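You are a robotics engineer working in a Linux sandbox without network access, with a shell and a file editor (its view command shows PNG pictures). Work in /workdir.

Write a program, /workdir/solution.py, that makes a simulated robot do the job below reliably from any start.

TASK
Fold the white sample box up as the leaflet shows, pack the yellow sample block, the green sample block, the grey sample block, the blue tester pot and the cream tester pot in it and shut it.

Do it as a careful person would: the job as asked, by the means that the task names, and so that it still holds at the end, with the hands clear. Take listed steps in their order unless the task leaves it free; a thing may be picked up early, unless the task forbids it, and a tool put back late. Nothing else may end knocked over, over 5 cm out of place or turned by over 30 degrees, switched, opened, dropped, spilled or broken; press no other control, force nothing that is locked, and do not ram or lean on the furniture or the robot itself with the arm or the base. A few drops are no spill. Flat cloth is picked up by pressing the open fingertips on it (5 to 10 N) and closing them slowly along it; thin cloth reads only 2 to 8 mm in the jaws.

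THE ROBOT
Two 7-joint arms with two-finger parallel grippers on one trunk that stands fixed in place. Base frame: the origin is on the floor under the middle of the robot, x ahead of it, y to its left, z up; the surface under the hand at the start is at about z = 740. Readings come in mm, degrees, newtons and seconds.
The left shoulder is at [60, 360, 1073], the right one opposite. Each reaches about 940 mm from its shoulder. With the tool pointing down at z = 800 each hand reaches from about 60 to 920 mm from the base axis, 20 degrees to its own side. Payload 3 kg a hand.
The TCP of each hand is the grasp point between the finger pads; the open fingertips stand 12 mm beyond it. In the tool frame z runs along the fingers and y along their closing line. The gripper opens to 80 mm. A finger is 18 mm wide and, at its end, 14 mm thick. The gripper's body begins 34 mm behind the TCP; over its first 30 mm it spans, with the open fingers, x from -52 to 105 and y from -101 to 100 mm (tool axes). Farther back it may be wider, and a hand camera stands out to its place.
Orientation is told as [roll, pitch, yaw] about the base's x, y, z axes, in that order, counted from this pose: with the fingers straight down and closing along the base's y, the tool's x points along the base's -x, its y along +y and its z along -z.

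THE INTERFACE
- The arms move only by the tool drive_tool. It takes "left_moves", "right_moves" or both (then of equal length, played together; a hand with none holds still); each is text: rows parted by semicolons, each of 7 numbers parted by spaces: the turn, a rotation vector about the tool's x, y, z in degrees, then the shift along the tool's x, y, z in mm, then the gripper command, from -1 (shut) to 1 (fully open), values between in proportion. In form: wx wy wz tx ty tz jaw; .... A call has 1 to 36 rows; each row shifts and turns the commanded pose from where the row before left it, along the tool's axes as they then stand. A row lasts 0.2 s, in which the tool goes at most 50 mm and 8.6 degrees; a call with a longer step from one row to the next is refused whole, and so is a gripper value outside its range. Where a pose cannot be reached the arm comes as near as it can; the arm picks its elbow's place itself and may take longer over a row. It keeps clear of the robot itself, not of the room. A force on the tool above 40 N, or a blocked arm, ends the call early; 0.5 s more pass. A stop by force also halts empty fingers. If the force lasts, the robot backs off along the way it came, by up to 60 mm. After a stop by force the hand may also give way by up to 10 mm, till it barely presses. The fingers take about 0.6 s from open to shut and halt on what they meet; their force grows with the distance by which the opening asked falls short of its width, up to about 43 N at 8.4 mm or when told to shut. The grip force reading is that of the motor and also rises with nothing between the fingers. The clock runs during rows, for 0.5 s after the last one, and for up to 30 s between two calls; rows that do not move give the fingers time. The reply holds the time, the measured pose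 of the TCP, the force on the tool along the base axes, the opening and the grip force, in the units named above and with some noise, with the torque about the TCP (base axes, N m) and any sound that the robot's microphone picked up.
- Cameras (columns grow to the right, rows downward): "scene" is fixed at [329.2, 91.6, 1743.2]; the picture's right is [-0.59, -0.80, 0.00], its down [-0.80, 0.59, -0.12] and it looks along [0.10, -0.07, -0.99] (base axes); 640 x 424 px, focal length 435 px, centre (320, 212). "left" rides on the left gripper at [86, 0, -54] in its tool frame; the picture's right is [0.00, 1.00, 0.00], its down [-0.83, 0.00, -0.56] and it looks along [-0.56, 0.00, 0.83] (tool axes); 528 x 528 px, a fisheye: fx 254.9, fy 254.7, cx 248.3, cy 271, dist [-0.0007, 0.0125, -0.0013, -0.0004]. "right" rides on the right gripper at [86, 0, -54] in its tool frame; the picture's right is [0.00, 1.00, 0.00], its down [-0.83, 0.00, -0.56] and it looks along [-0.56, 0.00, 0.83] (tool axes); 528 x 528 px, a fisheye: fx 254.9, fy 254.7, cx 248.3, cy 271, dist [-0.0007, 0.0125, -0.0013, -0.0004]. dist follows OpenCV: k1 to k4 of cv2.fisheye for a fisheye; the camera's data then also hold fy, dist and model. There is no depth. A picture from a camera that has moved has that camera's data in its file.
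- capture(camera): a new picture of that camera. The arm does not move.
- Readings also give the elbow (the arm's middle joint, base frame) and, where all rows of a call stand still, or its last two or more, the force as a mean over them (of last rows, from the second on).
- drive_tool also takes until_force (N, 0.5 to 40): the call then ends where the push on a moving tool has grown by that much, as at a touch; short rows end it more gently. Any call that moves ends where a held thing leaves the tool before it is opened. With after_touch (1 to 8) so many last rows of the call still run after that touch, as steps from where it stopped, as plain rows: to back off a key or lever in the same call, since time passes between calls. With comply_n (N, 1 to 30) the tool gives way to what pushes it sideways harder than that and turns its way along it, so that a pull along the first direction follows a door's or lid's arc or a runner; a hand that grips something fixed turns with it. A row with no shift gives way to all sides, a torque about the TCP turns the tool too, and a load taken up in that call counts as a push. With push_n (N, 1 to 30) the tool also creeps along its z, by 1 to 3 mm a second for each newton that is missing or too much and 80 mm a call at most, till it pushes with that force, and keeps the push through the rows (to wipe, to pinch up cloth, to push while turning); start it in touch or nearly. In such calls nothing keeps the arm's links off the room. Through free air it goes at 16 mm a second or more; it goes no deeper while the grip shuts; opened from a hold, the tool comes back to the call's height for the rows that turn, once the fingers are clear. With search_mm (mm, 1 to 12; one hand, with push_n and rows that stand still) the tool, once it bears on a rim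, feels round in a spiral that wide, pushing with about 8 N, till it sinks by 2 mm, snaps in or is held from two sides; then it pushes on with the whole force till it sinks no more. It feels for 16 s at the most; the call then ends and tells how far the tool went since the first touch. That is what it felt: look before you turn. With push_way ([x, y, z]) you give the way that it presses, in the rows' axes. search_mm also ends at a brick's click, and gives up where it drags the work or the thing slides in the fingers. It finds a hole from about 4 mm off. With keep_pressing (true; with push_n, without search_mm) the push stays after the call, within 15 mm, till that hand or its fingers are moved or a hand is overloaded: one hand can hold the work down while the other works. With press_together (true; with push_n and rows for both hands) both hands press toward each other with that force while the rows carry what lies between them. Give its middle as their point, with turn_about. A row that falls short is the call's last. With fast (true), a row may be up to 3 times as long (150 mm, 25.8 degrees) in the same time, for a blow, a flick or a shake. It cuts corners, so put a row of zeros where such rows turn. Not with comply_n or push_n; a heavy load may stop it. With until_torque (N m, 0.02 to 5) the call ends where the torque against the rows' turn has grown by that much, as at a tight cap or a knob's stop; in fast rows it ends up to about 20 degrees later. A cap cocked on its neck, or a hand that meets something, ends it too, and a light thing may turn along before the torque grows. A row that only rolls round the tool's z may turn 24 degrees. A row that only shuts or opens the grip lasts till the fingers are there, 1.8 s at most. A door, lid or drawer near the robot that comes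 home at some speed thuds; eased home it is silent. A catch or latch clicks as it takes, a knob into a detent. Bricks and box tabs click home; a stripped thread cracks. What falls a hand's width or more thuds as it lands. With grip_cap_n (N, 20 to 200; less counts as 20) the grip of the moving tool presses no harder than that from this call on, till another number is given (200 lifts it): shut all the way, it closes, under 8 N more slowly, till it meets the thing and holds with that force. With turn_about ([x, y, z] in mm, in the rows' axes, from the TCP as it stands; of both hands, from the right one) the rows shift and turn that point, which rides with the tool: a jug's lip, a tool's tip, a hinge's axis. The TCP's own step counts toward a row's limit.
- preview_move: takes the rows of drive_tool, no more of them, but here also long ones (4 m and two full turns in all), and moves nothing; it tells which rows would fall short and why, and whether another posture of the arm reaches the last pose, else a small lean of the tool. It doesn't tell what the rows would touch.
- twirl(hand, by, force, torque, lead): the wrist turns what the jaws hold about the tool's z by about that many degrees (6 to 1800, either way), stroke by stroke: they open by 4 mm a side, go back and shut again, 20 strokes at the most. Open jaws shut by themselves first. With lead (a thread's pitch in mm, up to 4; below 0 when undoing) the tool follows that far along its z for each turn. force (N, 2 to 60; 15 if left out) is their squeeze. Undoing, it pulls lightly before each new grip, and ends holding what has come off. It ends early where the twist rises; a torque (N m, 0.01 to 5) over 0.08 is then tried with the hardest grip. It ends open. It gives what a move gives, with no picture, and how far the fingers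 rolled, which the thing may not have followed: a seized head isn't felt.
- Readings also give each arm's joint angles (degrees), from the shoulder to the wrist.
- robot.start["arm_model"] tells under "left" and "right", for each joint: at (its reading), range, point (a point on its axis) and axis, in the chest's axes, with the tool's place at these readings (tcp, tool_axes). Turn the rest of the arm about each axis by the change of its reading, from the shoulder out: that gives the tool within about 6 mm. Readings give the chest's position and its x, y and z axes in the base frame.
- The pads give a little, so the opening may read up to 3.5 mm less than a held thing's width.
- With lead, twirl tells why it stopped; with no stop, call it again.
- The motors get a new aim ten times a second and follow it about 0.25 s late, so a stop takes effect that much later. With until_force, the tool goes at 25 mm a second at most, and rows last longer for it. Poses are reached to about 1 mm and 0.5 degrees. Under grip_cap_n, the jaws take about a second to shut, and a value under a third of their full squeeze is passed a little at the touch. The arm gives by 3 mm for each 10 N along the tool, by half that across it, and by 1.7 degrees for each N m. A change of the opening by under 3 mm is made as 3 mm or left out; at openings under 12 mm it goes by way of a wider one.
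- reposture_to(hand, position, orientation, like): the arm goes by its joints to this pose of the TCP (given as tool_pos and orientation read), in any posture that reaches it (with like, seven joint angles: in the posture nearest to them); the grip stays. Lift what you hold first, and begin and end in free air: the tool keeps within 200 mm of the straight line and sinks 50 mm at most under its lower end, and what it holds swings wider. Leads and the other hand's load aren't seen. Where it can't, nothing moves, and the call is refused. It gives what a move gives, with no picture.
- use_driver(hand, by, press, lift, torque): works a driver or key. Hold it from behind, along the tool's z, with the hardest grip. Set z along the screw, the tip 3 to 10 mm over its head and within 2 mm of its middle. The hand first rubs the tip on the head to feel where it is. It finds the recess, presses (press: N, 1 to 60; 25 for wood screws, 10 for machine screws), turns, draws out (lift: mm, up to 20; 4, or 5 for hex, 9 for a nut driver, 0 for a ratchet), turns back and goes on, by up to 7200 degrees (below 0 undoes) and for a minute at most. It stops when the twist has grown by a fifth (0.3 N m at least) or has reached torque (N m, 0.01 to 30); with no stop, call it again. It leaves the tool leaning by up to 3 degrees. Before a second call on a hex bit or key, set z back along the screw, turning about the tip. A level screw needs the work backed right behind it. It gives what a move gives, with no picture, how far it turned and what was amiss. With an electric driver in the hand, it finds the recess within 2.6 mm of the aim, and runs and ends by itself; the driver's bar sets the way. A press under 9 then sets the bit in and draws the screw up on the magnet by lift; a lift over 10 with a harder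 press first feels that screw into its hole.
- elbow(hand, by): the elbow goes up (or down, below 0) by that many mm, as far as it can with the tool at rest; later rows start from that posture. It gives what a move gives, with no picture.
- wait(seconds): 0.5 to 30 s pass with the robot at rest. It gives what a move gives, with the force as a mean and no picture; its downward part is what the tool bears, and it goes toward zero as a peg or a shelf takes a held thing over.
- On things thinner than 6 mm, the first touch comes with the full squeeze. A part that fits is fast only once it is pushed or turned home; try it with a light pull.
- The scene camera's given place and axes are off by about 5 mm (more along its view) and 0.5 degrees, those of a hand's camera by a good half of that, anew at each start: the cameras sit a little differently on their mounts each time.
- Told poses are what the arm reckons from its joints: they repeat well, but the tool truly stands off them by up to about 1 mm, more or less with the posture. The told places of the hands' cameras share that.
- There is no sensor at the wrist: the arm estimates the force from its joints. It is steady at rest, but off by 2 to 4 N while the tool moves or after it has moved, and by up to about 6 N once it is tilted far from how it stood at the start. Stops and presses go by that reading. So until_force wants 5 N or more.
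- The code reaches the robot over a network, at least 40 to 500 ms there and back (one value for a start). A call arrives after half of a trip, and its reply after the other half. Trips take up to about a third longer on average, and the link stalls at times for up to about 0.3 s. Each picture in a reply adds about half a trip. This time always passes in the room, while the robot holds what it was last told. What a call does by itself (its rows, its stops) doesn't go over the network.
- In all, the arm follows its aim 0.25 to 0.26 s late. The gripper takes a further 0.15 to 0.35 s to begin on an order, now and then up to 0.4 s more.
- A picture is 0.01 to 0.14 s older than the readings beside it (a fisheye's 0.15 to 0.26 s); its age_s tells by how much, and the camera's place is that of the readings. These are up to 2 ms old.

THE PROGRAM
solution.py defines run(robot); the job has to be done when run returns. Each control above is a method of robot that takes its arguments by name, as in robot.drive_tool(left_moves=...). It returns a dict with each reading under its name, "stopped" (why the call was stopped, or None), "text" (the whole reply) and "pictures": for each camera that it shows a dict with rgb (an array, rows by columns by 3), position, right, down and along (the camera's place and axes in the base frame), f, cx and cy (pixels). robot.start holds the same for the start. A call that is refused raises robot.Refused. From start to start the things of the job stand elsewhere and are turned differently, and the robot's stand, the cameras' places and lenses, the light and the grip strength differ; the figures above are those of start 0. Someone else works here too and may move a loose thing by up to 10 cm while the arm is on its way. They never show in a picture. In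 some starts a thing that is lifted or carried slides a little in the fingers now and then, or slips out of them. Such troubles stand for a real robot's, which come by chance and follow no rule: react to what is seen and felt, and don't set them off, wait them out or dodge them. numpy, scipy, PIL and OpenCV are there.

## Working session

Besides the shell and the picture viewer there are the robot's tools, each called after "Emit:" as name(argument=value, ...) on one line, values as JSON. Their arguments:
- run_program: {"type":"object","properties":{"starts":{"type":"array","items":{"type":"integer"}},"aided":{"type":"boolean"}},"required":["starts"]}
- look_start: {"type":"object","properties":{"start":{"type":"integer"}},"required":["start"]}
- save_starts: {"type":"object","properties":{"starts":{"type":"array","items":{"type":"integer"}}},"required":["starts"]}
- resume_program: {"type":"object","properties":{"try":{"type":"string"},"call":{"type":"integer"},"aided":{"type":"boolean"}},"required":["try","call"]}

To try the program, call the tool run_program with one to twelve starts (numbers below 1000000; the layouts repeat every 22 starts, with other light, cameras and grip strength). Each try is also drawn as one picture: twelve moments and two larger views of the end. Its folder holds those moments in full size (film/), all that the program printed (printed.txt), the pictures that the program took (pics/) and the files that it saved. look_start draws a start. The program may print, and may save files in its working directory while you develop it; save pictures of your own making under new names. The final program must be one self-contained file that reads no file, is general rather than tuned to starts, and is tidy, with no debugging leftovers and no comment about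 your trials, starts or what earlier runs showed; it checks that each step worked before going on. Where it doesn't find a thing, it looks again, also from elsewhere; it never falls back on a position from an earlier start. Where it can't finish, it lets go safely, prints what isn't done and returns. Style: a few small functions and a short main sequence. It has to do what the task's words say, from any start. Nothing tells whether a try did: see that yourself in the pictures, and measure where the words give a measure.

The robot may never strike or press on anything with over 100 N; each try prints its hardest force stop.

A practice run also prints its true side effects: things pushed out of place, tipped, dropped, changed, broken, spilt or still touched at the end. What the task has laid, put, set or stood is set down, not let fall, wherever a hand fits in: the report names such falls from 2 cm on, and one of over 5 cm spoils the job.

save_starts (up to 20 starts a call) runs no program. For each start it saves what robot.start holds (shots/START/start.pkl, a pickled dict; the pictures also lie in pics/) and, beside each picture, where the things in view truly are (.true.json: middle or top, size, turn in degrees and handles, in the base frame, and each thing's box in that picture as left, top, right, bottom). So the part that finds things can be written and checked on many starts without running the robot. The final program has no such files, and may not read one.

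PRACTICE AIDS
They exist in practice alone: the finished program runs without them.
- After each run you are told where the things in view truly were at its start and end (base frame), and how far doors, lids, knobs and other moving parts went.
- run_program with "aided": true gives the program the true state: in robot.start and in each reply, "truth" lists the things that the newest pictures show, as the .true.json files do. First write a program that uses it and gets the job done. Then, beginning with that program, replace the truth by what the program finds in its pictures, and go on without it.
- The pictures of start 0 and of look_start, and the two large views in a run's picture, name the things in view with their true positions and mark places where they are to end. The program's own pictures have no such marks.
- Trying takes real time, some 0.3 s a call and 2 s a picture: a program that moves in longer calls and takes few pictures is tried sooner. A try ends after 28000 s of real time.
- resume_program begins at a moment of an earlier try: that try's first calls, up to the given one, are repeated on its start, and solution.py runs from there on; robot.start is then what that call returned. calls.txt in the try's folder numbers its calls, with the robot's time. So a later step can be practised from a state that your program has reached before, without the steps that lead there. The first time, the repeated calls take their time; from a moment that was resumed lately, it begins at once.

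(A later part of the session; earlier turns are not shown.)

```bash
cd /workdir; cat src/e_fold.py
```

```text
# ---------------------------------------------------------------- folding

class Panel:
    """A panel of the blank and the finger edge that folds it, in the upright plane across its crease."""

    def __init__(self, bench, crease, out, width, turn, wedge=0, edge=None):
        self.bench, self.width = bench, width
        self.crease, self.out = np.array([*crease, 0.0]), np.array([*out, 0.0])
        self.turn = rot(np.cross(Z, self.out), wedge) @ turn
        self.edge = np.array(edge or (low_corner(turn), -14 * np.sign(turn[:, 1] @ self.out), TIP))

    def at(self, u, z):
        return self.bench.pose(self.crease + self.out * u + Z * z, self.turn, self.edge)

    def behind(self, angle, radius):
        c, s = cs(angle)
        return self.at(radius * c + 1.5 * s, 1.5 + radius * s - 1.5 * c)

    def read(self, arm):
        (p, R), box = arm.pose, self.bench.box
        d = box.local(p + R @ box.flip @ self.edge) - self.crease
        return d @ self.out, d[2]

    def sweep(self, peak):
        """The outermost poses of a fold."""
        return [self.at(self.width + 8, 3), self.behind(peak, self.width - 9), self.at(15, self.width + 15)]

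    def lifting(self, low, end):
        L = self.width
        return [self.at(L + 8, 3)] + [self.at((L - 4) * cs(a)[0], max(3, (L - 3) * cs(a)[1] - low - a / 18)) for a in range(10, end + 1, 7)]


def scoop(arm, panel, give, more):
    """Press on a flat panel's cut edge and lift it by friction, so that a finger can get under it."""
    L, give = panel.width, give + .4 * arm.bench.attempt
    arm.move(panel.at(L + 7, 60))
    arm.grip(0, grip_cap_n=200)
    arm.move(panel.at(L + 7, 5))
    arm.move(panel.at(L + 7, -2), step=2)
    floor, aim = panel.read(arm)[1] - 1, L + 1.5 - give
    for _ in range(4):
        arm.move(panel.at(aim, floor), step=3)
        edge = panel.read(arm)[0]
        load = edge - aim
        if edge < L - 9:
            return arm.move(panel.at(L + 8, 3), step=10)
        if -.3 < load - give < 1:
            break
        aim -= 1.1 * (give - load)

    def arc(angle):
        c, s = cs(angle)
        press = load + more * np.interp(angle, (0, 10, 22, 40), (0, 1, 1, -1))
        return panel.at(edge - L + (L - press) * c, floor + (L - press + press * c) * s)

    c, s = cs(45)
    arm.move(*map(arc, np.r_[np.arange(0, 20, 85 / L), np.arange(20, 47, 170 / L)]))
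    arm.move(panel.at((L + 6) * c, (L + 6) * s), panel.at(L + 8, (L + 6) * s), step=10)


def overbend(arm, panel, peak, dwell):
    """Push a lifted panel past upright and hold it there, since the card springs back."""
    L = panel.width
    way = panel.lifting(6, 80) + [panel.behind(a, L - 9) for a in [*range(90, peak, 8), peak]]
    arm.move(way[0])
    arm.move(*way[1:], step=8)
    arm.settle(dwell)
    arm.move(*[panel.behind(a, L - 9) for a in range(peak, 70, -20)], panel.at(15, L + 15), step=15)


def stands(arm, panel):
    """Feel with a pinch whether a panel stands upright."""
    over, astride = (arm.bench.pose(panel.crease + 3 * panel.out + (panel.width + z) * Z, panel.turn) for z in (18, -12))
    arm.move(over)
    arm.grip(44)
    arm.move(astride, step=10)
    with suppress(Trouble):
        arm.grip(0, grip_cap_n=20)
    found = arm.has_card()
    arm.grip(26)
    arm.move(over)
    return found


def fold_up(hold, lying, lifted, preload, peak, dwell):
    """Fold a flat panel upright with the free hand."""
    arm = hold.arm.other
    hold.follow()
    arm.approach(0, *hold.way())
    if not (arm.bench.attempt and stands(arm, lifted)):
        scoop(arm, lying, *preload)
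        hold.follow()
        overbend(arm, lifted, peak, dwell)
        if not stands(arm, lifted):
            raise Trouble('the card did not fold')


def half(shape, s):
    return shape[shape[:, 0] * s > 0]


def fold_side(bench, s):
    """Either hand may hold while the other folds, whichever leaves room."""
    def recipe(holder, k):
        lying, lifted = (Panel(bench, (81.5 * s, -28 * k), (s, 0), 47, stance(90 * k, 15 * k), wedge) for wedge in (-3, 0))
        hold = Hold(holder, (-31 * s, 59 * k, 3), stance(-90 * k, -5 * k), lambda: [lying.at(54, 0), *lifted.sweep(153)])
        return min(hold.room(), 30) - 5 * (k < 0), hold, lying, lifted

    def best():
        return max(recipe(bench.back, 1), recipe(bench.front, -1), key=lambda found: found[0])

    shape = np.vstack([LID, FRONT, SIDES if s < 0 else half(SIDES, s)])
    prepare(bench, shape, 200 - 45 * s, -25, lambda: best()[0], [(150 * s, -28), (150 * s, 28)])
    _, hold, lying, lifted = best()
    hold.press(57 - 7 * s)
    fold_up(hold, lying, lifted, (5.5, 2.5), 153, 28)


def fold_ear(bench, sx, sy):
    """Pinch an ear and turn it about its crease."""
    arm, holder = (bench.front, bench.back)[::-sy]

    def pose(angle, yaw, up=41):
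        swing = rot(Y, 8 * sx) @ rot(Z, sx * sy * angle)
        return bench.pose([81.5 * sx, 78.3 * sy, 1.5] + swing @ [0, 38 * sy - 2, up], swing @ stance(yaw), (0, 0, 0))

    def way(yaw):
        return [pose(angle, yaw) for angle in (0, 49, 98, 146, 85)]

    def best_yaw():
        return max((90, -90), key=lambda yaw: arm.plan(*way(yaw))[1])

    hold = Hold(holder, (0, 30 - 180 * sy, 3), stance(90 * sy, 10 * sy), lambda: way(best_yaw()))
    prepare(bench, np.vstack([LID, FRONT]), 185, -5, hold.room)
    hold.press(80)
    hold.follow()
    yaw = best_yaw()
    arm.approach(50, *way(yaw))
    arm.move(pose(0, yaw), step=20)
    arm.pinch()
    arm.move(*[pose(angle, yaw) for angle in np.linspace(0, 146, 20)[1:]])
    arm.settle(10)
    if not arm.has_card():
        raise Trouble('the ear slipped out of the fingers')
    arm.move(*[pose(angle, yaw) for angle in np.linspace(146, 85, 9)[1:]])
    arm.grip(25)
    arm.move(pose(85, yaw, 75))


def roll_front(bench):
    """With the sides drawn upright by their back ears, roll the front panels over and come down astride the double wall."""
    arm, turn = bench.front, stance(180)

    def finger(angle, back):
        (c, s), (c2, s2) = cs(angle), cs(2 * angle)
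        return bench.pose((50, -81.5 + 6.6 * s + 33 * s2 - 1.5 * c2 - back, 48.8 + 6.6 * c + 33 * c2 + 1.5 * s2), turn)

    lying, wall = Panel(bench, (50, -112.5), (0, -1), 70, stance(180, 0, 6), -2), Panel(bench, (50, -81.5), (0, -1), 101, turn)
    hold = Hold(bench.back, (0, 90, 48), stance(-90, -3), lambda: [lying.at(77, 0), finger(35, 14), finger(72, 15)])
    prepare(bench, np.vstack([LID, FRONT]), 185, -5, hold.room, [(50, -205)])
    hold.press(78, 20)
    with suppress(Trouble):
        bench.back.press(20, 67)
    bench.back.press(24)
    arm.approach(0, *hold.way())
    scoop(arm, lying, 5, 2)
    for low, end in ((10, 66), (15, 87)):
        arm.move(wall.at(109, 60), wall.at(109, 6), step=20)
        arm.move(wall.at(108, 3), wall.at(105, 1.3), wall.at(97, 1.3), *wall.lifting(low, end)[2:], step=8)
    arm.move(*[finger(angle, 14) for angle in range(20, 40, 5)], step=8)
    for jaw in (16, 32, 50):
        arm.move(*[finger(35, 14 + jaw / 2)] * 3, jaw=jaw)
    for angle, jaw in ((42, 50), (48, 52), (54, 51), (60, 41), (66, 35), (72, 30)):
        with suppress(Trouble):
            arm.move(*[finger(angle, jaw / 2)] * 3, jaw=jaw)
    with suppress(Trouble):
        arm.move(bench.pose((50, -68.4, 12.5), turn), step=4)


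def press_tabs(bench):
    """Press the wall top with the palm till the tabs click; in turn the fingers are loose and just guide the inner wall."""
    arm = bench.front

    def palm(z):
        return bench.pose((50, -78.2, z), stance(180))

    def press(jaw):
        with suppress(Trouble):
            arm.grip(jaw)
            arm.move(palm(6), *[palm(-4)] * 3, step=2)
            arm.move(palm(7))

    arm.move(*[palm(14.5)] * 4, jaw=0, grip_cap_n=200)
    for guide in (8.6, 8, 7, 8.6, 0) * 2 if arm.width > 6 else ():
        press(14)
        if bench.clicks:
            return press(14)
        press(guide)


def fold_front(bench):
    if not bench.clicks:
        roll_front(bench)
        bench.back.rise(72)
        press_tabs(bench)
        bench.front.grip(30)
    if not bench.clicks:
        raise Trouble('the tabs did not click home')


def raise_back(bench):
    """Fold the back crease by tipping the tray over while the lid is held flat."""
    arm = bench.front

    def finger(angle, press):
        return bench.pose([0, 81.5, 1.5] + rot(X, -angle) @ [0, press - 164.5, 12], stance(90, 10), (-9, 0, TIP))

    hold = Hold(bench.back, (0, 254, 2), stance(-90, -20), lambda: [finger(0, -15), finger(45, 2), finger(92, 2), finger(56, -25)])
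    prepare(bench, LID, 190, -170, hold.room, [(0, -100)])
    hold.press(80, 22)
    arm.approach(0, *hold.way())
    arm.move(above(finger(0, -15), 20), finger(0, -8))
    arm.move(finger(0, 4), step=3)
    bench.tipped = True
    arm.move(*[finger(angle, 4 if angle < 30 else 2) for angle in np.linspace(0, 92, 36)[1:]])
    arm.settle(28)
    arm.move(*[finger(angle, 1) for angle in range(92, 55, -3)], finger(56, -25))
    bench.check_gone(TRAY, LID)


def fold_flap(bench):
    """Bend the flap only a little: its spring against the front wall is what keeps the lid shut."""
    lying = Panel(bench, (0, 281.3), (0, 1), 39, stance(0, 0, 8), -3)
    lifted = Panel(bench, (0, 281.3), (0, 1), 39, stance(-90, -8), edge=(-9, 0, TIP))
    hold = Hold(bench.front, (0, 147, 2), stance(90), lambda: [lying.at(46, 0), *lifted.sweep(96)])
    prepare(bench, LID, 190, -170, hold.room, [(0, 343)])
    hold.press(80, 28)
    hold.follow()
    bench.back.approach(0, *hold.way())
    scoop(bench.back, lying, 4.5, 1.5)
    hold.follow()
    overbend(bench.back, lifted, 96, .5)
    bench.check_gone(FLAP, WINGS)


def fold_wing(bench, s):
    lying, lifted = (Panel(bench, (77 * s, 255), (s, 0), 38, stance(-90, -15), wedge) for wedge in (-3, 0))
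    hold = Hold(bench.front, (-10 * s, 147, 2), stance(90), lambda: [lying.at(45, 0), *lifted.sweep(160)])
    prepare(bench, WINGS if s < 0 else half(WINGS, s), 195 - 40 * s, -170, hold.room, [(137 * s, 244)])
    hold.press(70, 28)
    fold_up(hold, lying, lifted, (5, 1.5), 160, 15)


def set_upright(bench):
    box = prepare(bench, BENT_FLAP, 195, -170, lambda: bench.front.room_for(righting(bench, 40)))
    if not bench.upright:
        carry_tray(bench, box, 40)
        bench.find_box(TRAY)
    if not bench.upright:
        raise Trouble('the box still lies on its lid')


def shut(bench):
    """Swing the lid over, steer its flap in behind the front wall and press it level."""
    front, back = bench.front, bench.back

    def lid(angle):
        c, s = cs(angle)
        hinge, radius, up = (1.5, 195 + angle / 12, 22) if angle <= 70 else (1.5, 179, 0)
        if angle > 90:
            hinge, radius = 48.3, np.interp(angle, (94, 118), (132, 92))
        return bench.pose((0, 81.5 + radius * c + 1.5 * s, hinge + radius * s - 1.5 * c), stance(-90, -20), (-9, 0, TIP - up))

    def flap(angle, radius=38, back=0):
        (c, s), (c2, s2) = cs(22), cs(angle)
        return bench.pose((0, 81.5 - 153 * c - radius * c2 - back, 48.3 + 153 * s - radius * s2), stance(90, 24), (-9, 0, TIP - 8))

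    hold = Hold(front, (0, -80, 51), stance(90, 28), lambda: [*map(lid, range(26, 160, 26))])
    prepare(bench, TRAY, 190, -120, hold.room)
    hold.press(70, 10)
    back.go(bench.pose((0, 340, 190), stance(-90, -20)), *map(lid, range(26, 183, 26)))
    back.move(lid(26), jaw=0)
    back.move(*map(lid, range(30, 132, 4)), step=15)
    front.rise(68)
    front.move(flap(0, 90), jaw=60)
    back.move(*map(lid, [*range(134, 159, 4), 159]), step=15)
    front.move(flap(26, 70), flap(26, 45), step=15)
    front.move(flap(26, 39), *map(flap, range(29, 88, 3)), step=3)
    for angle, way in ((161, 1), (163, 3), (165, 5), (167, 6.5), (169, 8)):
        back.move(lid(angle), step=1.5)
        front.move(flap(86, 38, way), step=3)
    front.move(flap(86, 38, 20), step=3)
    front.move(flap(0, 130))
    back.move(*map(lid, range(170, 183)))
    back.settle(20)
    back.move(above(back.aim, 25), step=2)
    bench.survey()
    inside = bench.box.origin + grid((-63, 63, 7), (-63, 63, 7), (0, 0, 1))
    if any(fit_item(bench.views, name, inside, 3) for name in ('yellow sample block', 'blue tester pot')):
        raise Trouble('the lid did not stay shut')


# ---------------------------------------------------------------- the job

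def steps():
    """The job as (what is done, function, arguments), in the leaflet's order."""
    return [('find the blank', get_ready),
            *[('fold a side up', fold_side, s) for s in (-1, 1)],
            *[('fold an ear in', fold_ear, sx, sy) for sy in (-1, 1) for sx in (1, -1)],
            ('fold the front wall', fold_front),
            ('fold the back wall up', raise_back),
            ('fold the flap in', fold_flap),
            *[('fold a wing in', fold_wing, s) for s in (-1, 1)],
            ('set the box on its base', set_upright),
            *[('pack a sample', pack, count) for count in range(len(COLOURS))],
            ('shut the lid', shut)]


def insist(bench, step, *arguments):
    """Do a step, and begin it again from a new look when it goes wrong."""
    for bench.attempt in range(5):
        try:
            step(bench, *arguments)
            return True
        except (Trouble, bench.robot.Refused) as trouble:
            print('Trouble:', trouble)
    return False


def run(robot):
    bench, todo = Bench(robot), steps()
    while todo and insist(bench, *todo[0][1:]):
        todo.pop(0)
    insist(bench, Bench.rest)
    print('Not done: ' + ', '.join(step[0] for step in todo) if todo else 'The box is folded, packed and shut.')
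```

```bash
cd /workdir; cat src/d_bench.py
```

```text
# ---------------------------------------------------------------- the bench

class Item:
    """A sample on the table; tilt is the lean of the fingers that are to grasp it."""

    def __init__(self, name, x, y, yaw, tilt=0):
        self.name, self.frame, self.block, self.tilt = name, Frame(x, y, yaw), 'block' in name, tilt

    def off(self, points):
        half, radius = ((20, 27.5), 0) if self.block else ((0, 0), 21)
        return np.linalg.norm(np.maximum(np.abs(self.frame.local(points)[..., :2]) - half, 0), axis=-1) - radius

    def rim(self):
        return (BLOCK if self.block else POT)[:, :3] @ self.frame.axes.T + self.frame.origin

    def width(self, turn):
        return 42 if not self.block else 55 if abs(wrap(turn, 180)) < 45 else 40

    def grasp(self, turn):
        return self.frame.pose((0, 0, 8), stance(turn) @ rot(Y, self.tilt))


def fit_item(views, name, spots, finest):
    """Find a sample by its hue; the grey one, which hardly differs from the table, by its label and its edges."""
    block, colours = 'block' in name, COLOURS[name]
    poses = np.array([(x, y, yaw) for x, y, _ in spots for yaw in range(0, 360 if block else 1, 20)])
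    sign = (lambda view: view.like(colours), BLOCK if block else POT) if colours else (View.pale, LABEL)
    pose, score, view = max(((*fit([view], *sign, poses, 6, finest), view) for view in views), key=lambda found: found[1])
    if not colours:
        poses = np.array([pose, [*Frame(*pose)(0, -32, 0)[:2], pose[2] + 180]])
        pose, _ = fit([view], lambda view: view.bright / .15, BLOCK * [1, 1, 1, 1, 1, 0], poses, 2, finest, np.abs)
    return Item(name, *pose) if score > .55 else None


class Bench:
    """The two arms and what their cameras have found."""

    def __init__(self, robot):
        self.robot, self.clicks, self.attempt = robot, 0, 0
        self.leaflet, self.end, self.box, self.tipped, self.upright = None, 330, None, False, False
        self.items, self.packed, self.blocked = {}, {}, []
        self.arms = [Arm(self, 'left'), Arm(self, 'right')]

    def off_fixtures(self, points):
        """The distance from the leaflet, from the door past one end of the bench and from the things at its other end."""
        x, y, _ = np.moveaxis(points, -1, 0)
        if not self.leaflet:
            return np.minimum(points[..., 2] - TABLE - 265, np.hypot(np.maximum(0, 390 - y), np.maximum(0, np.abs(x - 290) - 50)))
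        u, v, z = np.moveaxis(self.leaflet.local(points), -1, 0)
        way = np.sign(self.leaflet.yaw)
        before, along_bench = way * (x - self.leaflet.x) + 160, 860 - self.end + way * y
        door = np.hypot(np.maximum(0, self.end + 50 - way * y - .6 * np.minimum(0, before + 60)), np.maximum(0, before))
        leaflet = np.max([np.abs(u) - 210, .44 * z - .9 * v, z - 265, v - 195], axis=0)
        scrap_tray = np.max([along_bench, np.abs(before - 320) - 62, z - 30], axis=0)
        return np.min([leaflet, door, scrap_tray, np.maximum(along_bench + 80, z - np.clip(265 + v, 140, 265))], axis=0)

    def off_box(self, points):
        """The least distance of points from those parts of the box that may stand up."""
        x, y, z = self.box.local(points).T
        parts = ([(-83, 83, 45), (75, 275, 185)] if self.upright else [(-83, 115, 150), (115, 310, 40)] if self.tipped else
                 [(-83, 83, 48)] if self.clicks else [(-140, 135, 45)])
        return min(np.max([np.abs(x) - 83, first - y, y - last, z - top], axis=0).min() for first, last, top in parts)

    def room(self, item, turn):
        """How far the hand that grasps an item keeps from the leaflet, the box and the other items."""
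        p, R = item.grasp(turn)
        half = item.width(turn) / 2 + 6
        body = p + HAND @ R.T
        fingers = p + grid((-9, 9, 9), (-half - 14, half + 14, half / 3), (0, 0, 1)) @ R.T
        rooms = [self.off_fixtures(body).min()]
        rooms += [other.off(fingers).min() + 5 for other in self.items.values() if other.name != item.name]
        return min(*rooms, self.off_box(np.vstack([body, fingers])) + 5)

    def rest(self):
        """Bring the hands home: the higher one first, unless the other arm is in its way."""
        with suppress(Trouble, self.robot.Refused):
            max(self.arms, key=lambda arm: arm.pose[0][2]).rest()
        for arm in self.arms:
            arm.let_go()
        for arm in sorted(self.arms, key=lambda arm: arm.side * arm.pose[0][1]):
            arm.rest()

    @property
    def home(self):
        """The point between the resting hands; from behind the leaflet it lies farther out and away from the door."""
        return np.array([690, min(0, self.end - 492), 1130] if self.leaflet and self.leaflet.yaw > 0 else [600, 0, 1130])

    def survey(self):
        self.rest()
        self.views = [arm.look() for arm in self.arms]

    def tour(self, arm):
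        """Views from over the middle of the work, with the hand turned three ways."""
        self.rest()
        middle, views = self.box(0, 60, 320) if self.box else (600, 0, TABLE + 380), []
        y = self.home[1] + 50 * arm.side
        middle = np.clip(middle, (520, y - 80, 0), (640, y + 80, 2000))
        for yaw in (0, -80, -160):
            arm.go((middle, stance(yaw * arm.side) @ DOWN))
            views.append(arm.look())
        arm.rest()
        return views

    def search(self, name, look):
        """What look finds in the survey's views, or else in views from other places."""
        found = look(self.views)
        for arm in self.arms:
            found = found or look(self.tour(arm))
        if not found:
            raise Trouble(f'the {name} is not to be seen')
        return found

    def find_leaflet(self, finest):
        def look(views):
            pose, score = fit(views, View.white, LEAFLET, poses, 12, finest)
            return score > .3 and Frame(*pose)

        poses = np.vstack([grid((620, 880, 12), (-200, 200, 12), (-104, -76, 3.5)), grid((380, 560, 12), (-200, 250, 12), (76, 104, 3.5))])
        self.leaflet = self.search('leaflet', look)

    def find_blank(self):
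        def look(views):
            pose, score = fit(views, View.white, BLANK, poses[self.leaflet.local(poses)[:, 1] < -130], 16, 6)
            return score > .35 and Frame(*pose[:2], wrap(pose[2], 180), 1 if abs(wrap(pose[2])) < 90 else -1)

        poses = grid((300, 820, 16), (-300, 300, 16), (0, 355, 5))
        self.box = self.search('blank', look)

    def find_end(self):
        """How far to the side the bench ends; past that end, the floor shows redder than the top."""
        way, ends = np.sign(self.leaflet.yaw), np.arange(300, 560, 4)
        view = self.views[int(way < 0)]
        poses = np.array([(self.leaflet.x + 150 * way, way * end, 90 - 90 * way) for end in ends])
        steps = view.steps(view.hue @ [-4, 4], outline([(200, 0, 0), (-200, 0, 0)]), poses, 5)
        self.end = ends[np.nansum(steps, 1).argmax()]

    def fit_box(self, views, shape, far, step):
        """The best place for an outline of the box near the place where it was, and its score."""
        box = self.box
        poses = grid((-far, far, step), (-far, far, step), (-far / 4, far / 4, step / 2)) + box.numbers
        (x, y, yaw), score = fit(views, View.card, shape * [box.side, 1, 1, box.side, 1, 1], poses, step, 2.6)
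        return Frame(x, y, wrap(yaw, 180), box.side), score

    def find_box(self, shape):
        """Find the box by the outline that it should have, or else by another, which also tells whether it stands on its base."""
        def look(views):
            found = []
            for points in (shape, BENT_FLAP, TRAY) if self.clicks else (shape, LID):
                found += [(*self.fit_box(views, points, *extent), points) for extent in ((8, 2), (120, 8))]
                box, score, points = max(found, key=lambda found: found[1])
                if score > (.65 if self.clicks else .42):
                    break
            return score > .4 and (box, points)

        self.survey()
        self.box, self.shape = self.search('box', look)
        self.upright = self.shape is TRAY
        return self.box

    def confirm(self, arm):
        """Make sure that the box has not been moved since it was found; gives the views, that of the arm first."""
        views = [arm.look(), arm.other.look()]
        here, anywhere = (max(self.fit_box([view], self.shape, *extent)[1] for view in views) for extent in ((4, 2), (104, 8)))
        if anywhere > max(.4 if len(self.shape) > 60 else .75, here + .1) + .05 * self.attempt:
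            raise Trouble('the box has been moved')
        return views

    def check_gone(self, panel, rest):
        """Make sure that an outline is no longer where it was, seen from the rest of the box."""
        self.find_box(rest)
        if self.shape is rest and self.fit_box(self.views, panel, 4, 2)[1] > .4:
            raise Trouble('the card did not fold')

    def find_items(self):
        spots = grid((-602, 602, 7), (-400, 110, 7), (0, 0, 1)) @ self.leaflet.axes.T + self.leaflet.origin
        spots = spots[(self.off_fixtures(spots) > 15) & (np.abs(spots[:, 1] * np.sign(self.leaflet.yaw) + 445 - self.end) < 445)]
        for name in [name for name in COLOURS if name not in self.packed]:
            self.items[name] = self.search(name, lambda views: fit_item(views, name, spots, 3) or self.items.get(name))
            u, v, _ = self.box.local(self.items[name].frame.origin)
            if self.upright and max(abs(u), abs(v)) < 75:
                self.packed[name] = Item(name, u, v, self.box.side * (self.items.pop(name).frame.yaw - self.box.yaw)), 0

    def parking(self, item, zone):
        """Spots for a sample, best first: well off a zone, and along the leaflet, or away from the door where the leaflet leaves little room."""
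        rear, local = self.leaflet.yaw > 0, grid((-600, 600, 12), (-290, -50, 12), (0, 0, 1))
        spots = local @ self.leaflet.axes.T + self.leaflet.origin
        clear = cdist(spots[:, :2], zone[:, :2]).min(1)
        cost = np.linalg.norm(spots - item.frame.origin, axis=1) - local[:, 1] + 2 * rear * spots[:, 1] - 4 * np.minimum(clear, 70)
        low, high = (self.end - 860, self.end - 80) if rear else (-295, 295)
        free = (low < spots[:, 1]) & (spots[:, 1] < high) & (clear > 28) & (self.off_fixtures(spots) > 40)
        return spots[free][np.argsort(cost[free])]

    def pose(self, *place):
        return self.box.pose(*place)

    def berth(self, shape, gap, y, room):
        """Where the box is to lie: square to the leaflet, near a gap and a y, and where room tells that the hands fit."""
        here, way, tried = self.box, np.sign(self.leaflet.yaw), []
        yaw, y = wrap(self.leaflet.yaw + 90, 180), y * here.side + .6 * self.home[1]
        foot = self.leaflet.x - np.tan(np.radians(yaw)) * (y - self.leaflet.y)
        gap = gap if way > 0 else np.clip(foot - 470, 260, 330 if self.upright else 260)
        for offset in sorted(grid((-60, 60, 20), (-200, 200, 40), (0, 0, 1)), key=np.linalg.norm):
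            self.box = Frame(*Frame(foot + way * gap, y, yaw)(*offset)[:2], yaw, here.side)
            clear = self.off_fixtures(footprint(self.box, shape)).min()
            tried.append((min(clear, room()) if clear > 10 else -np.inf, self.box))
            if tried[-1][0] > FAIR + 2 * self.attempt:
                break
        self.box = here
        return max(tried, key=lambda found: found[0])[1]


def get_ready(bench):
    """Find the leaflet and the blank, and learn from the blank how each camera sits."""
    bench.survey()
    bench.find_leaflet(8)
    bench.find_end()
    bench.find_blank()
    bench.back, bench.front = bench.arms[::bench.box.side]
    for arm, first in zip(bench.arms, bench.views):
        arm.mount = calibrate([first, *bench.tour(arm)], bench.box.numbers)
    bench.find_leaflet(4)


# ---------------------------------------------------------------- moving the samples

def take(bench, arm, item, turn, way):
    """Look at an item from close by and grasp it, in a posture that suits the way that it is to go."""
    arm.approach(80, item.grasp(turn), *way)
    (near, far), spots = bench.confirm(arm), item.frame.origin + grid((-126, 126, 7), (-126, 126, 7), (0, 0, 1))
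    seen = fit_item([near], item.name, spots, 1.5) or fit_item([far], item.name, spots, 3)
    if not seen:
        del bench.items[item.name]
        raise Trouble(f'the {item.name} is not where it was')
    yaw = item.frame.yaw + wrap(seen.frame.yaw - item.frame.yaw, 180) * item.block
    seen = bench.items[item.name] = Item(item.name, seen.frame.x, seen.frame.y, yaw, item.tilt)
    if bench.room(seen, turn) < 2 or arm.plan(seen.grasp(turn))[1] < 0:
        raise Trouble(f'there is no room to grasp the {item.name}')
    arm.move(above(seen.grasp(turn), 60), above(seen.grasp(turn), 24), jaw=item.width(turn) + 14)
    if arm.move(seen.grasp(turn), step=4, until_force=8):
        raise Trouble(f'the fingers came down on the {item.name}')
    arm.grip(0, grip_cap_n=20)
    if not -5 < arm.width - item.width(turn) < 12:
        raise Trouble(f'the {item.name} was not grasped')


def put(arm, way):
    """Carry what the hand holds along a way and set it down; tells whether it found room there, and else puts it back."""
    width, start = float(arm.width), arm.aim
    for route in (way, [above(way[-1], 60), *way[-2::-1], start]):
        arm.move((arm.aim[0] * [1, 1, 0] + route[0][0] * Z, arm.aim[1]), *route[1:-1], above(route[-1], 45), step=25)
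        if arm.width < width - 12:
            raise Trouble('a sample slipped out of the fingers')
        arm.move(route[-1], step=4, until_force=8)
        if arm.pose[0][2] < route[-1][0][2] + 13:
            break
    arm.grip(width + 7)
    arm.move(above(arm.aim, 60), step=10)
    return route is way


def grasps(bench, item, turns):
    """The ways (room, arm, turn) to grasp an item, the roomiest first."""
    ways = []
    for turn in turns:
        room = bench.room(item, turn)
        for arm in bench.arms if room > 4 else ():
            near = arm.side * item.frame.y / 100
            ways.append((min(room, arm.plan(item.grasp(turn))[1], 20) + near - abs(wrap(turn, 90)) * item.block, arm, turn))
    return sorted((way for way in ways if way[0] > -20), key=lambda way: -way[0])


def lowest_way(bench, start, goal):
    """The way to carry a sample from one grasp to another, no higher than the box makes needful."""
    load = np.vstack([HAND, grid((-30, 30, 30), (-30, 30, 30), (20, 20, 1))])
    for height in (45, 70, 200):
        way = [above(start, height), above(goal, height), goal]
        if min(bench.off_box(p + load @ R.T) for p, R in subdivided(way[:2], 25, 20)) > 5:
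            break
    return way


def shift(bench, found, zone, wanted=lambda item: True):
    """Set an item down at the best free spot outside a zone; tells whether there was one."""
    zone = np.vstack([zone, *(other.rim() for other in bench.items.values() if other.name != found.name)])
    turns = [turn for turn in range(0, 360, 15) if abs(wrap(turn, 90)) < 20]
    ways = [(score - abs(item.tilt), arm, turn, item) for item in (Item(found.name, *found.frame.numbers, tilt) for tilt in (0, -10, 10))
            for score, arm, turn in grasps(bench, item, turns)]
    ways = sorted(ways, key=lambda way: -way[0])[:16]
    for ceiling, (_, arm, turn, item) in product((100, 300), ways[bench.attempt:] + ways[:bench.attempt]):
        start, square, spots = item.grasp(turn), turn - wrap(turn, 90) * item.block, bench.parking(item, zone)
        least = min(10, arm.room_for([start]) - 2)
        while len(spots) and least > 2:
            options = [Item(item.name, *spots[0, :2], bench.leaflet.yaw + yaw - square, item.tilt) for yaw in (90, 0, 180, 270)]
            options = [moved for moved in options if moved.off(zone).min() > 8 and bench.room(moved, square) > 10]
            for moved in sorted(options, key=lambda moved: abs(wrap(moved.frame.yaw + square - item.frame.yaw - turn)) // 60):
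                way, parked = lowest_way(bench, start, moved.grasp(square)), Item(item.name, *moved.frame.numbers)
                if way[0][0][2] < TABLE + ceiling and arm.plan(way[-1])[1] > FAIR and arm.room_for([start, *way]) > least:
                    if not wanted(parked):
                        break
                    take(bench, arm, item, turn, way)
                    if not put(arm, way):
                        raise Trouble('the spot is not free')
                    bench.items[item.name] = parked
                    return True
            spots = spots[np.linalg.norm(spots - spots[0], axis=1) > (40 if options else 0)]
    return False


def footprint(box, shape):
    """Points all over the table area that the box covers."""
    middle = grid((-81, 81, 27), (min(-83, *shape[:, 1]), 296, 16), (0, 0, 1))
    return np.vstack([middle, shape[:, :3] * [1, 1, 0]]) @ box.axes.T + box.origin


SLOTS = [('block', -48, -14, 0), ('block', 0, -14, 0), ('block', 48, -14, 0), ('pot', -29, 41, 90), ('pot', 31, 45, 62)]
SPARE = np.vstack([grid((-18, 18, 6), (-42, 42, 6), (90, 90, 1)), grid((-48, 48, 6), (-14, 16, 6), (0, 0, 1))])


def next_slot(bench, kind):
    """A slot for a block or a pot, and its layer: the first of the plan that is free, else the roomiest place on the floor or on a packed sample."""
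    def merit(slot, layer):
        item, contents = Item(*slot), [*bench.packed.values(), *bench.blocked]
        reach = item.width(0) / 2 + 18
        points = np.vstack([item.rim(), item.frame.origin + grid((-9, 9, 9), (-reach, reach, reach / 5), (0, 0, 1)) @ item.frame.axes.T])
        gap = min([10] + [other.off(points).min() for other, level in contents if level == layer])
        miss = min([99] + [np.linalg.norm(other.frame.origin - item.frame.origin) for other, level in bench.packed.values() if not level])
        return gap - layer * (4 + miss / 2)

    planned = [slot for slot in SLOTS if slot[0] == kind and merit(slot, 0) > 3.5]
    slots = [(kind, *place) for place in [*(slot[1:] for slot in SLOTS), *SPARE]]
    return (planned[0], 0) if planned else max(product(slots, (0, 1)), key=lambda found: merit(*found))


def in_slot(bench, slot, layer=0):
    """The poses of a hand that sets a sample into a slot; near the lid, its camera has to point away from it."""
    _, u, v, yaw = slot
    return [bench.pose((u, v, 11 + 19 * layer), stance(yaw - half_turn)) for half_turn in (0, 180)[:1 + (v < 25)]]


def packing_ways(bench, item, goals, least):
    """Some ways (score, arm, turn, poses) to carry an item to a goal, low and round the open lid or else over it."""
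    box, ways = bench.box, []
    x, y, _ = box.local(item.frame.origin)
    corners = [(x, y), (200 * np.sign(x), y), (200 * np.sign(x), -30)] if y > -30 or abs(x) > 200 else [(x, y)]
    for (score, arm, turn), goal in product(grasps(bench, item, range(0, 360, 180 if item.block else 30)), goals):
        start = item.grasp(turn)
        for route, height in ((corners, 82), ([(x, y)], 200)) if len(ways) < 6 and arm.plan(goal)[1] > least else ():
            way = [(box(*corner, height), start[1]) for corner in route + [(0, -30)]]
            way += [(way[-1][0], goal[1]), (box(0, -30, 82), goal[1]), above(goal, TABLE + 82 - goal[0][2]), goal]
            room = arm.room_for([start, *way])
            if room > least:
                ways.append((score + min(room, 20) + 3 * np.trace(start[1].T @ goal[1]) - height / 5, arm, turn, way))
                break
    return ways


def pack(bench, count, handed_over=False):
    """With so many samples in the box, put in the next; where no hand can, set it down within better reach first."""
    def room():
        reach = max(bench.front.room_for([goal]) for goal in in_slot(bench, SLOTS[count]))
        return min(reach, bench.front.room_for(righting(bench, 0)))

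    box = prepare(bench, TRAY, 250, -120, room)
    if len(bench.packed) > count:
        return
    waiting = [bench.items[name] for name in COLOURS if name in bench.items]
    item = waiting[max(0, bench.attempt - 2) % len(waiting)]
    slot, layer = next_slot(bench, item.name.split()[-1])
    goals, least = in_slot(bench, slot, layer), 8 - 2 * bench.attempt
    ways = sorted(packing_ways(bench, item, goals, least), key=lambda way: -way[0])
    if not ways:
        if handed_over or not shift(bench, item, footprint(box, TRAY), lambda parked: packing_ways(bench, parked, goals, least + 5)):
            raise Trouble(f'the {item.name} cannot be carried to the box')
        return pack(bench, count, True)
    _, arm, turn, way = ways[bench.attempt % len(ways)]
    take(bench, arm, item, turn, way)
    if not put(arm, way):
        bench.blocked.append((Item(*slot), layer))
        raise Trouble('the slot is not free')
    del bench.items[item.name]
    if np.linalg.norm(bench.find_box(TRAY).origin - box.origin) > 12:
        raise Trouble('the box has been moved')
    bench.packed[item.name] = Item(*slot), layer


# ---------------------------------------------------------------- moving the box

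def low_corner(turn):
    return 9 * np.sign(round(turn[2, 0], 3))


class Hold:
    """A hand that presses the card down at a point, leaving room for the way that the other hand is to go."""

    def __init__(self, arm, point, turn, way=tuple, target=None):
        self.arm, self.place, self.way, self.target = arm, (point, turn, (low_corner(turn), 0, TIP)), way, target

    def spots(self):
        return [box.pose(*self.place) for box in (self.arm.bench.box, self.target) if box]

    def room(self):
        return self.arm.room_for(self.spots(), self.way())

    def press(self, jaw, force=26):
        arm, bench, spots = self.arm, self.arm.bench, self.spots()
        arm.approach(jaw, *spots, then=self.way())
        bench.confirm(arm)
        radius = self.place[0][1] - 72.5
        if bench.upright and radius > 0:
            swing = [radius * (np.array([0, *cs(angle)]) - Y) @ bench.box.axes.T for angle in range(55, 5, -6)]
            arm.move(*[(spots[0][0] + offset, spots[0][1]) for offset in swing], step=6)
        arm.move(above(spots[0], 7))
        self.offset = bench.box.origin - arm.pose[0]
        if not arm.touch(above(spots[0], -6)):
            raise Trouble('there is no card to hold down')
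        arm.press(force)

    def follow(self):
        """Shift the frame of the box by as much as the holding hand has given way."""
        self.arm.settle()
        bench = self.arm.bench
        bench.box = Frame(*(self.arm.pose[0] + self.offset)[:2], bench.box.yaw, bench.box.side)


def along(pose, box, target):
    """The poses of a hand that rides with the box to a new place."""
    frames = [box.toward(target, share) for share in np.linspace(0, 1, 7)[1:]]
    return [(frame(*box.local(pose[0])), frame.axes @ box.axes.T @ pose[1]) for frame in frames]


def slide(bench, target):
    """Slide the box over the table with the fingertips on its lid."""
    holds = [Hold(arm, (0, 150, 2), stance(yaw), target=target) for arm, yaw in ((bench.back, -90), (bench.front, 90))]
    hold = max(holds, key=lambda hold: min(hold.room(), 20))
    hold.press(60 if bench.tipped else 80, 16)
    hold.arm.move(*along(hold.arm.aim, bench.box, bench.box.toward(target, 1.08)), step=5, push_n=16)
    bench.box = target


def at_wall(bench, tipped, z=30):
    """The pose that pinches a side wall of the tray, which is tipped about its back crease."""
    return bench.pose([0, 81.5, 1.5] + rot(X, -tipped) @ [-81.5, -121.5, z - 1.5], stance(90, -tipped))


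def righting(bench, tipped):
    return [at_wall(bench, tipped, 70)] + [at_wall(bench, angle) for angle in range(tipped, -1, -10)]


def carry_tray(bench, target, tipped=0):
    """Take the tray by a side wall, set it on its base and slide it to a place."""
    arm, way = bench.front, righting(bench, tipped)
    arm.approach(40, *way, *along(way[-1], bench.box, target))
    arm.move(*way[:2], step=20)
    arm.pinch()
    arm.move(*[at_wall(bench, angle) for angle in range(tipped, -1, -2)])
    arm.move(*along(arm.aim, bench.box, target), step=10)
    arm.grip(30)
    bench.box = target


def prepare(bench, shape, gap, y, room, fingers=()):
    """Look at the bench, clear the samples out of the way and bring the box to its berth, or near it where that will do."""
    target, moves = None, 0
    for _ in range(14):
        box = bench.find_box(shape)
        bench.find_items()
        target = target or bench.berth(shape, gap, y, room)
        far, turn = np.linalg.norm(target.origin - box.origin), abs(target.yaw - box.yaw)
        if far < 5 and turn < 2 or far < 40 and turn < 6 and room() > FAIR - 5 * moves:
            target = box
        zone = np.vstack([footprint(box.toward(target, share), shape) for share in np.linspace(0, 1, 9)]
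                         + [target(*spot, 0) + grid((-16, 16, 16), (-16, 16, 16), (0, 0, 1)) for spot in fingers])
        in_the_way = [item for item in bench.items.values() if item.off(zone).min() < 3]
        if in_the_way:
            if not any(shift(bench, item, zone) for item in sorted(in_the_way, key=lambda item: -bench.leaflet.local(item.frame.origin)[1])):
                raise Trouble('there is no free spot for a sample')
        elif target is box:
            return box
        else:
            (carry_tray if bench.upright else slide)(bench, target)
            moves += 1
    raise Trouble('the box does not come to lie clear')
```

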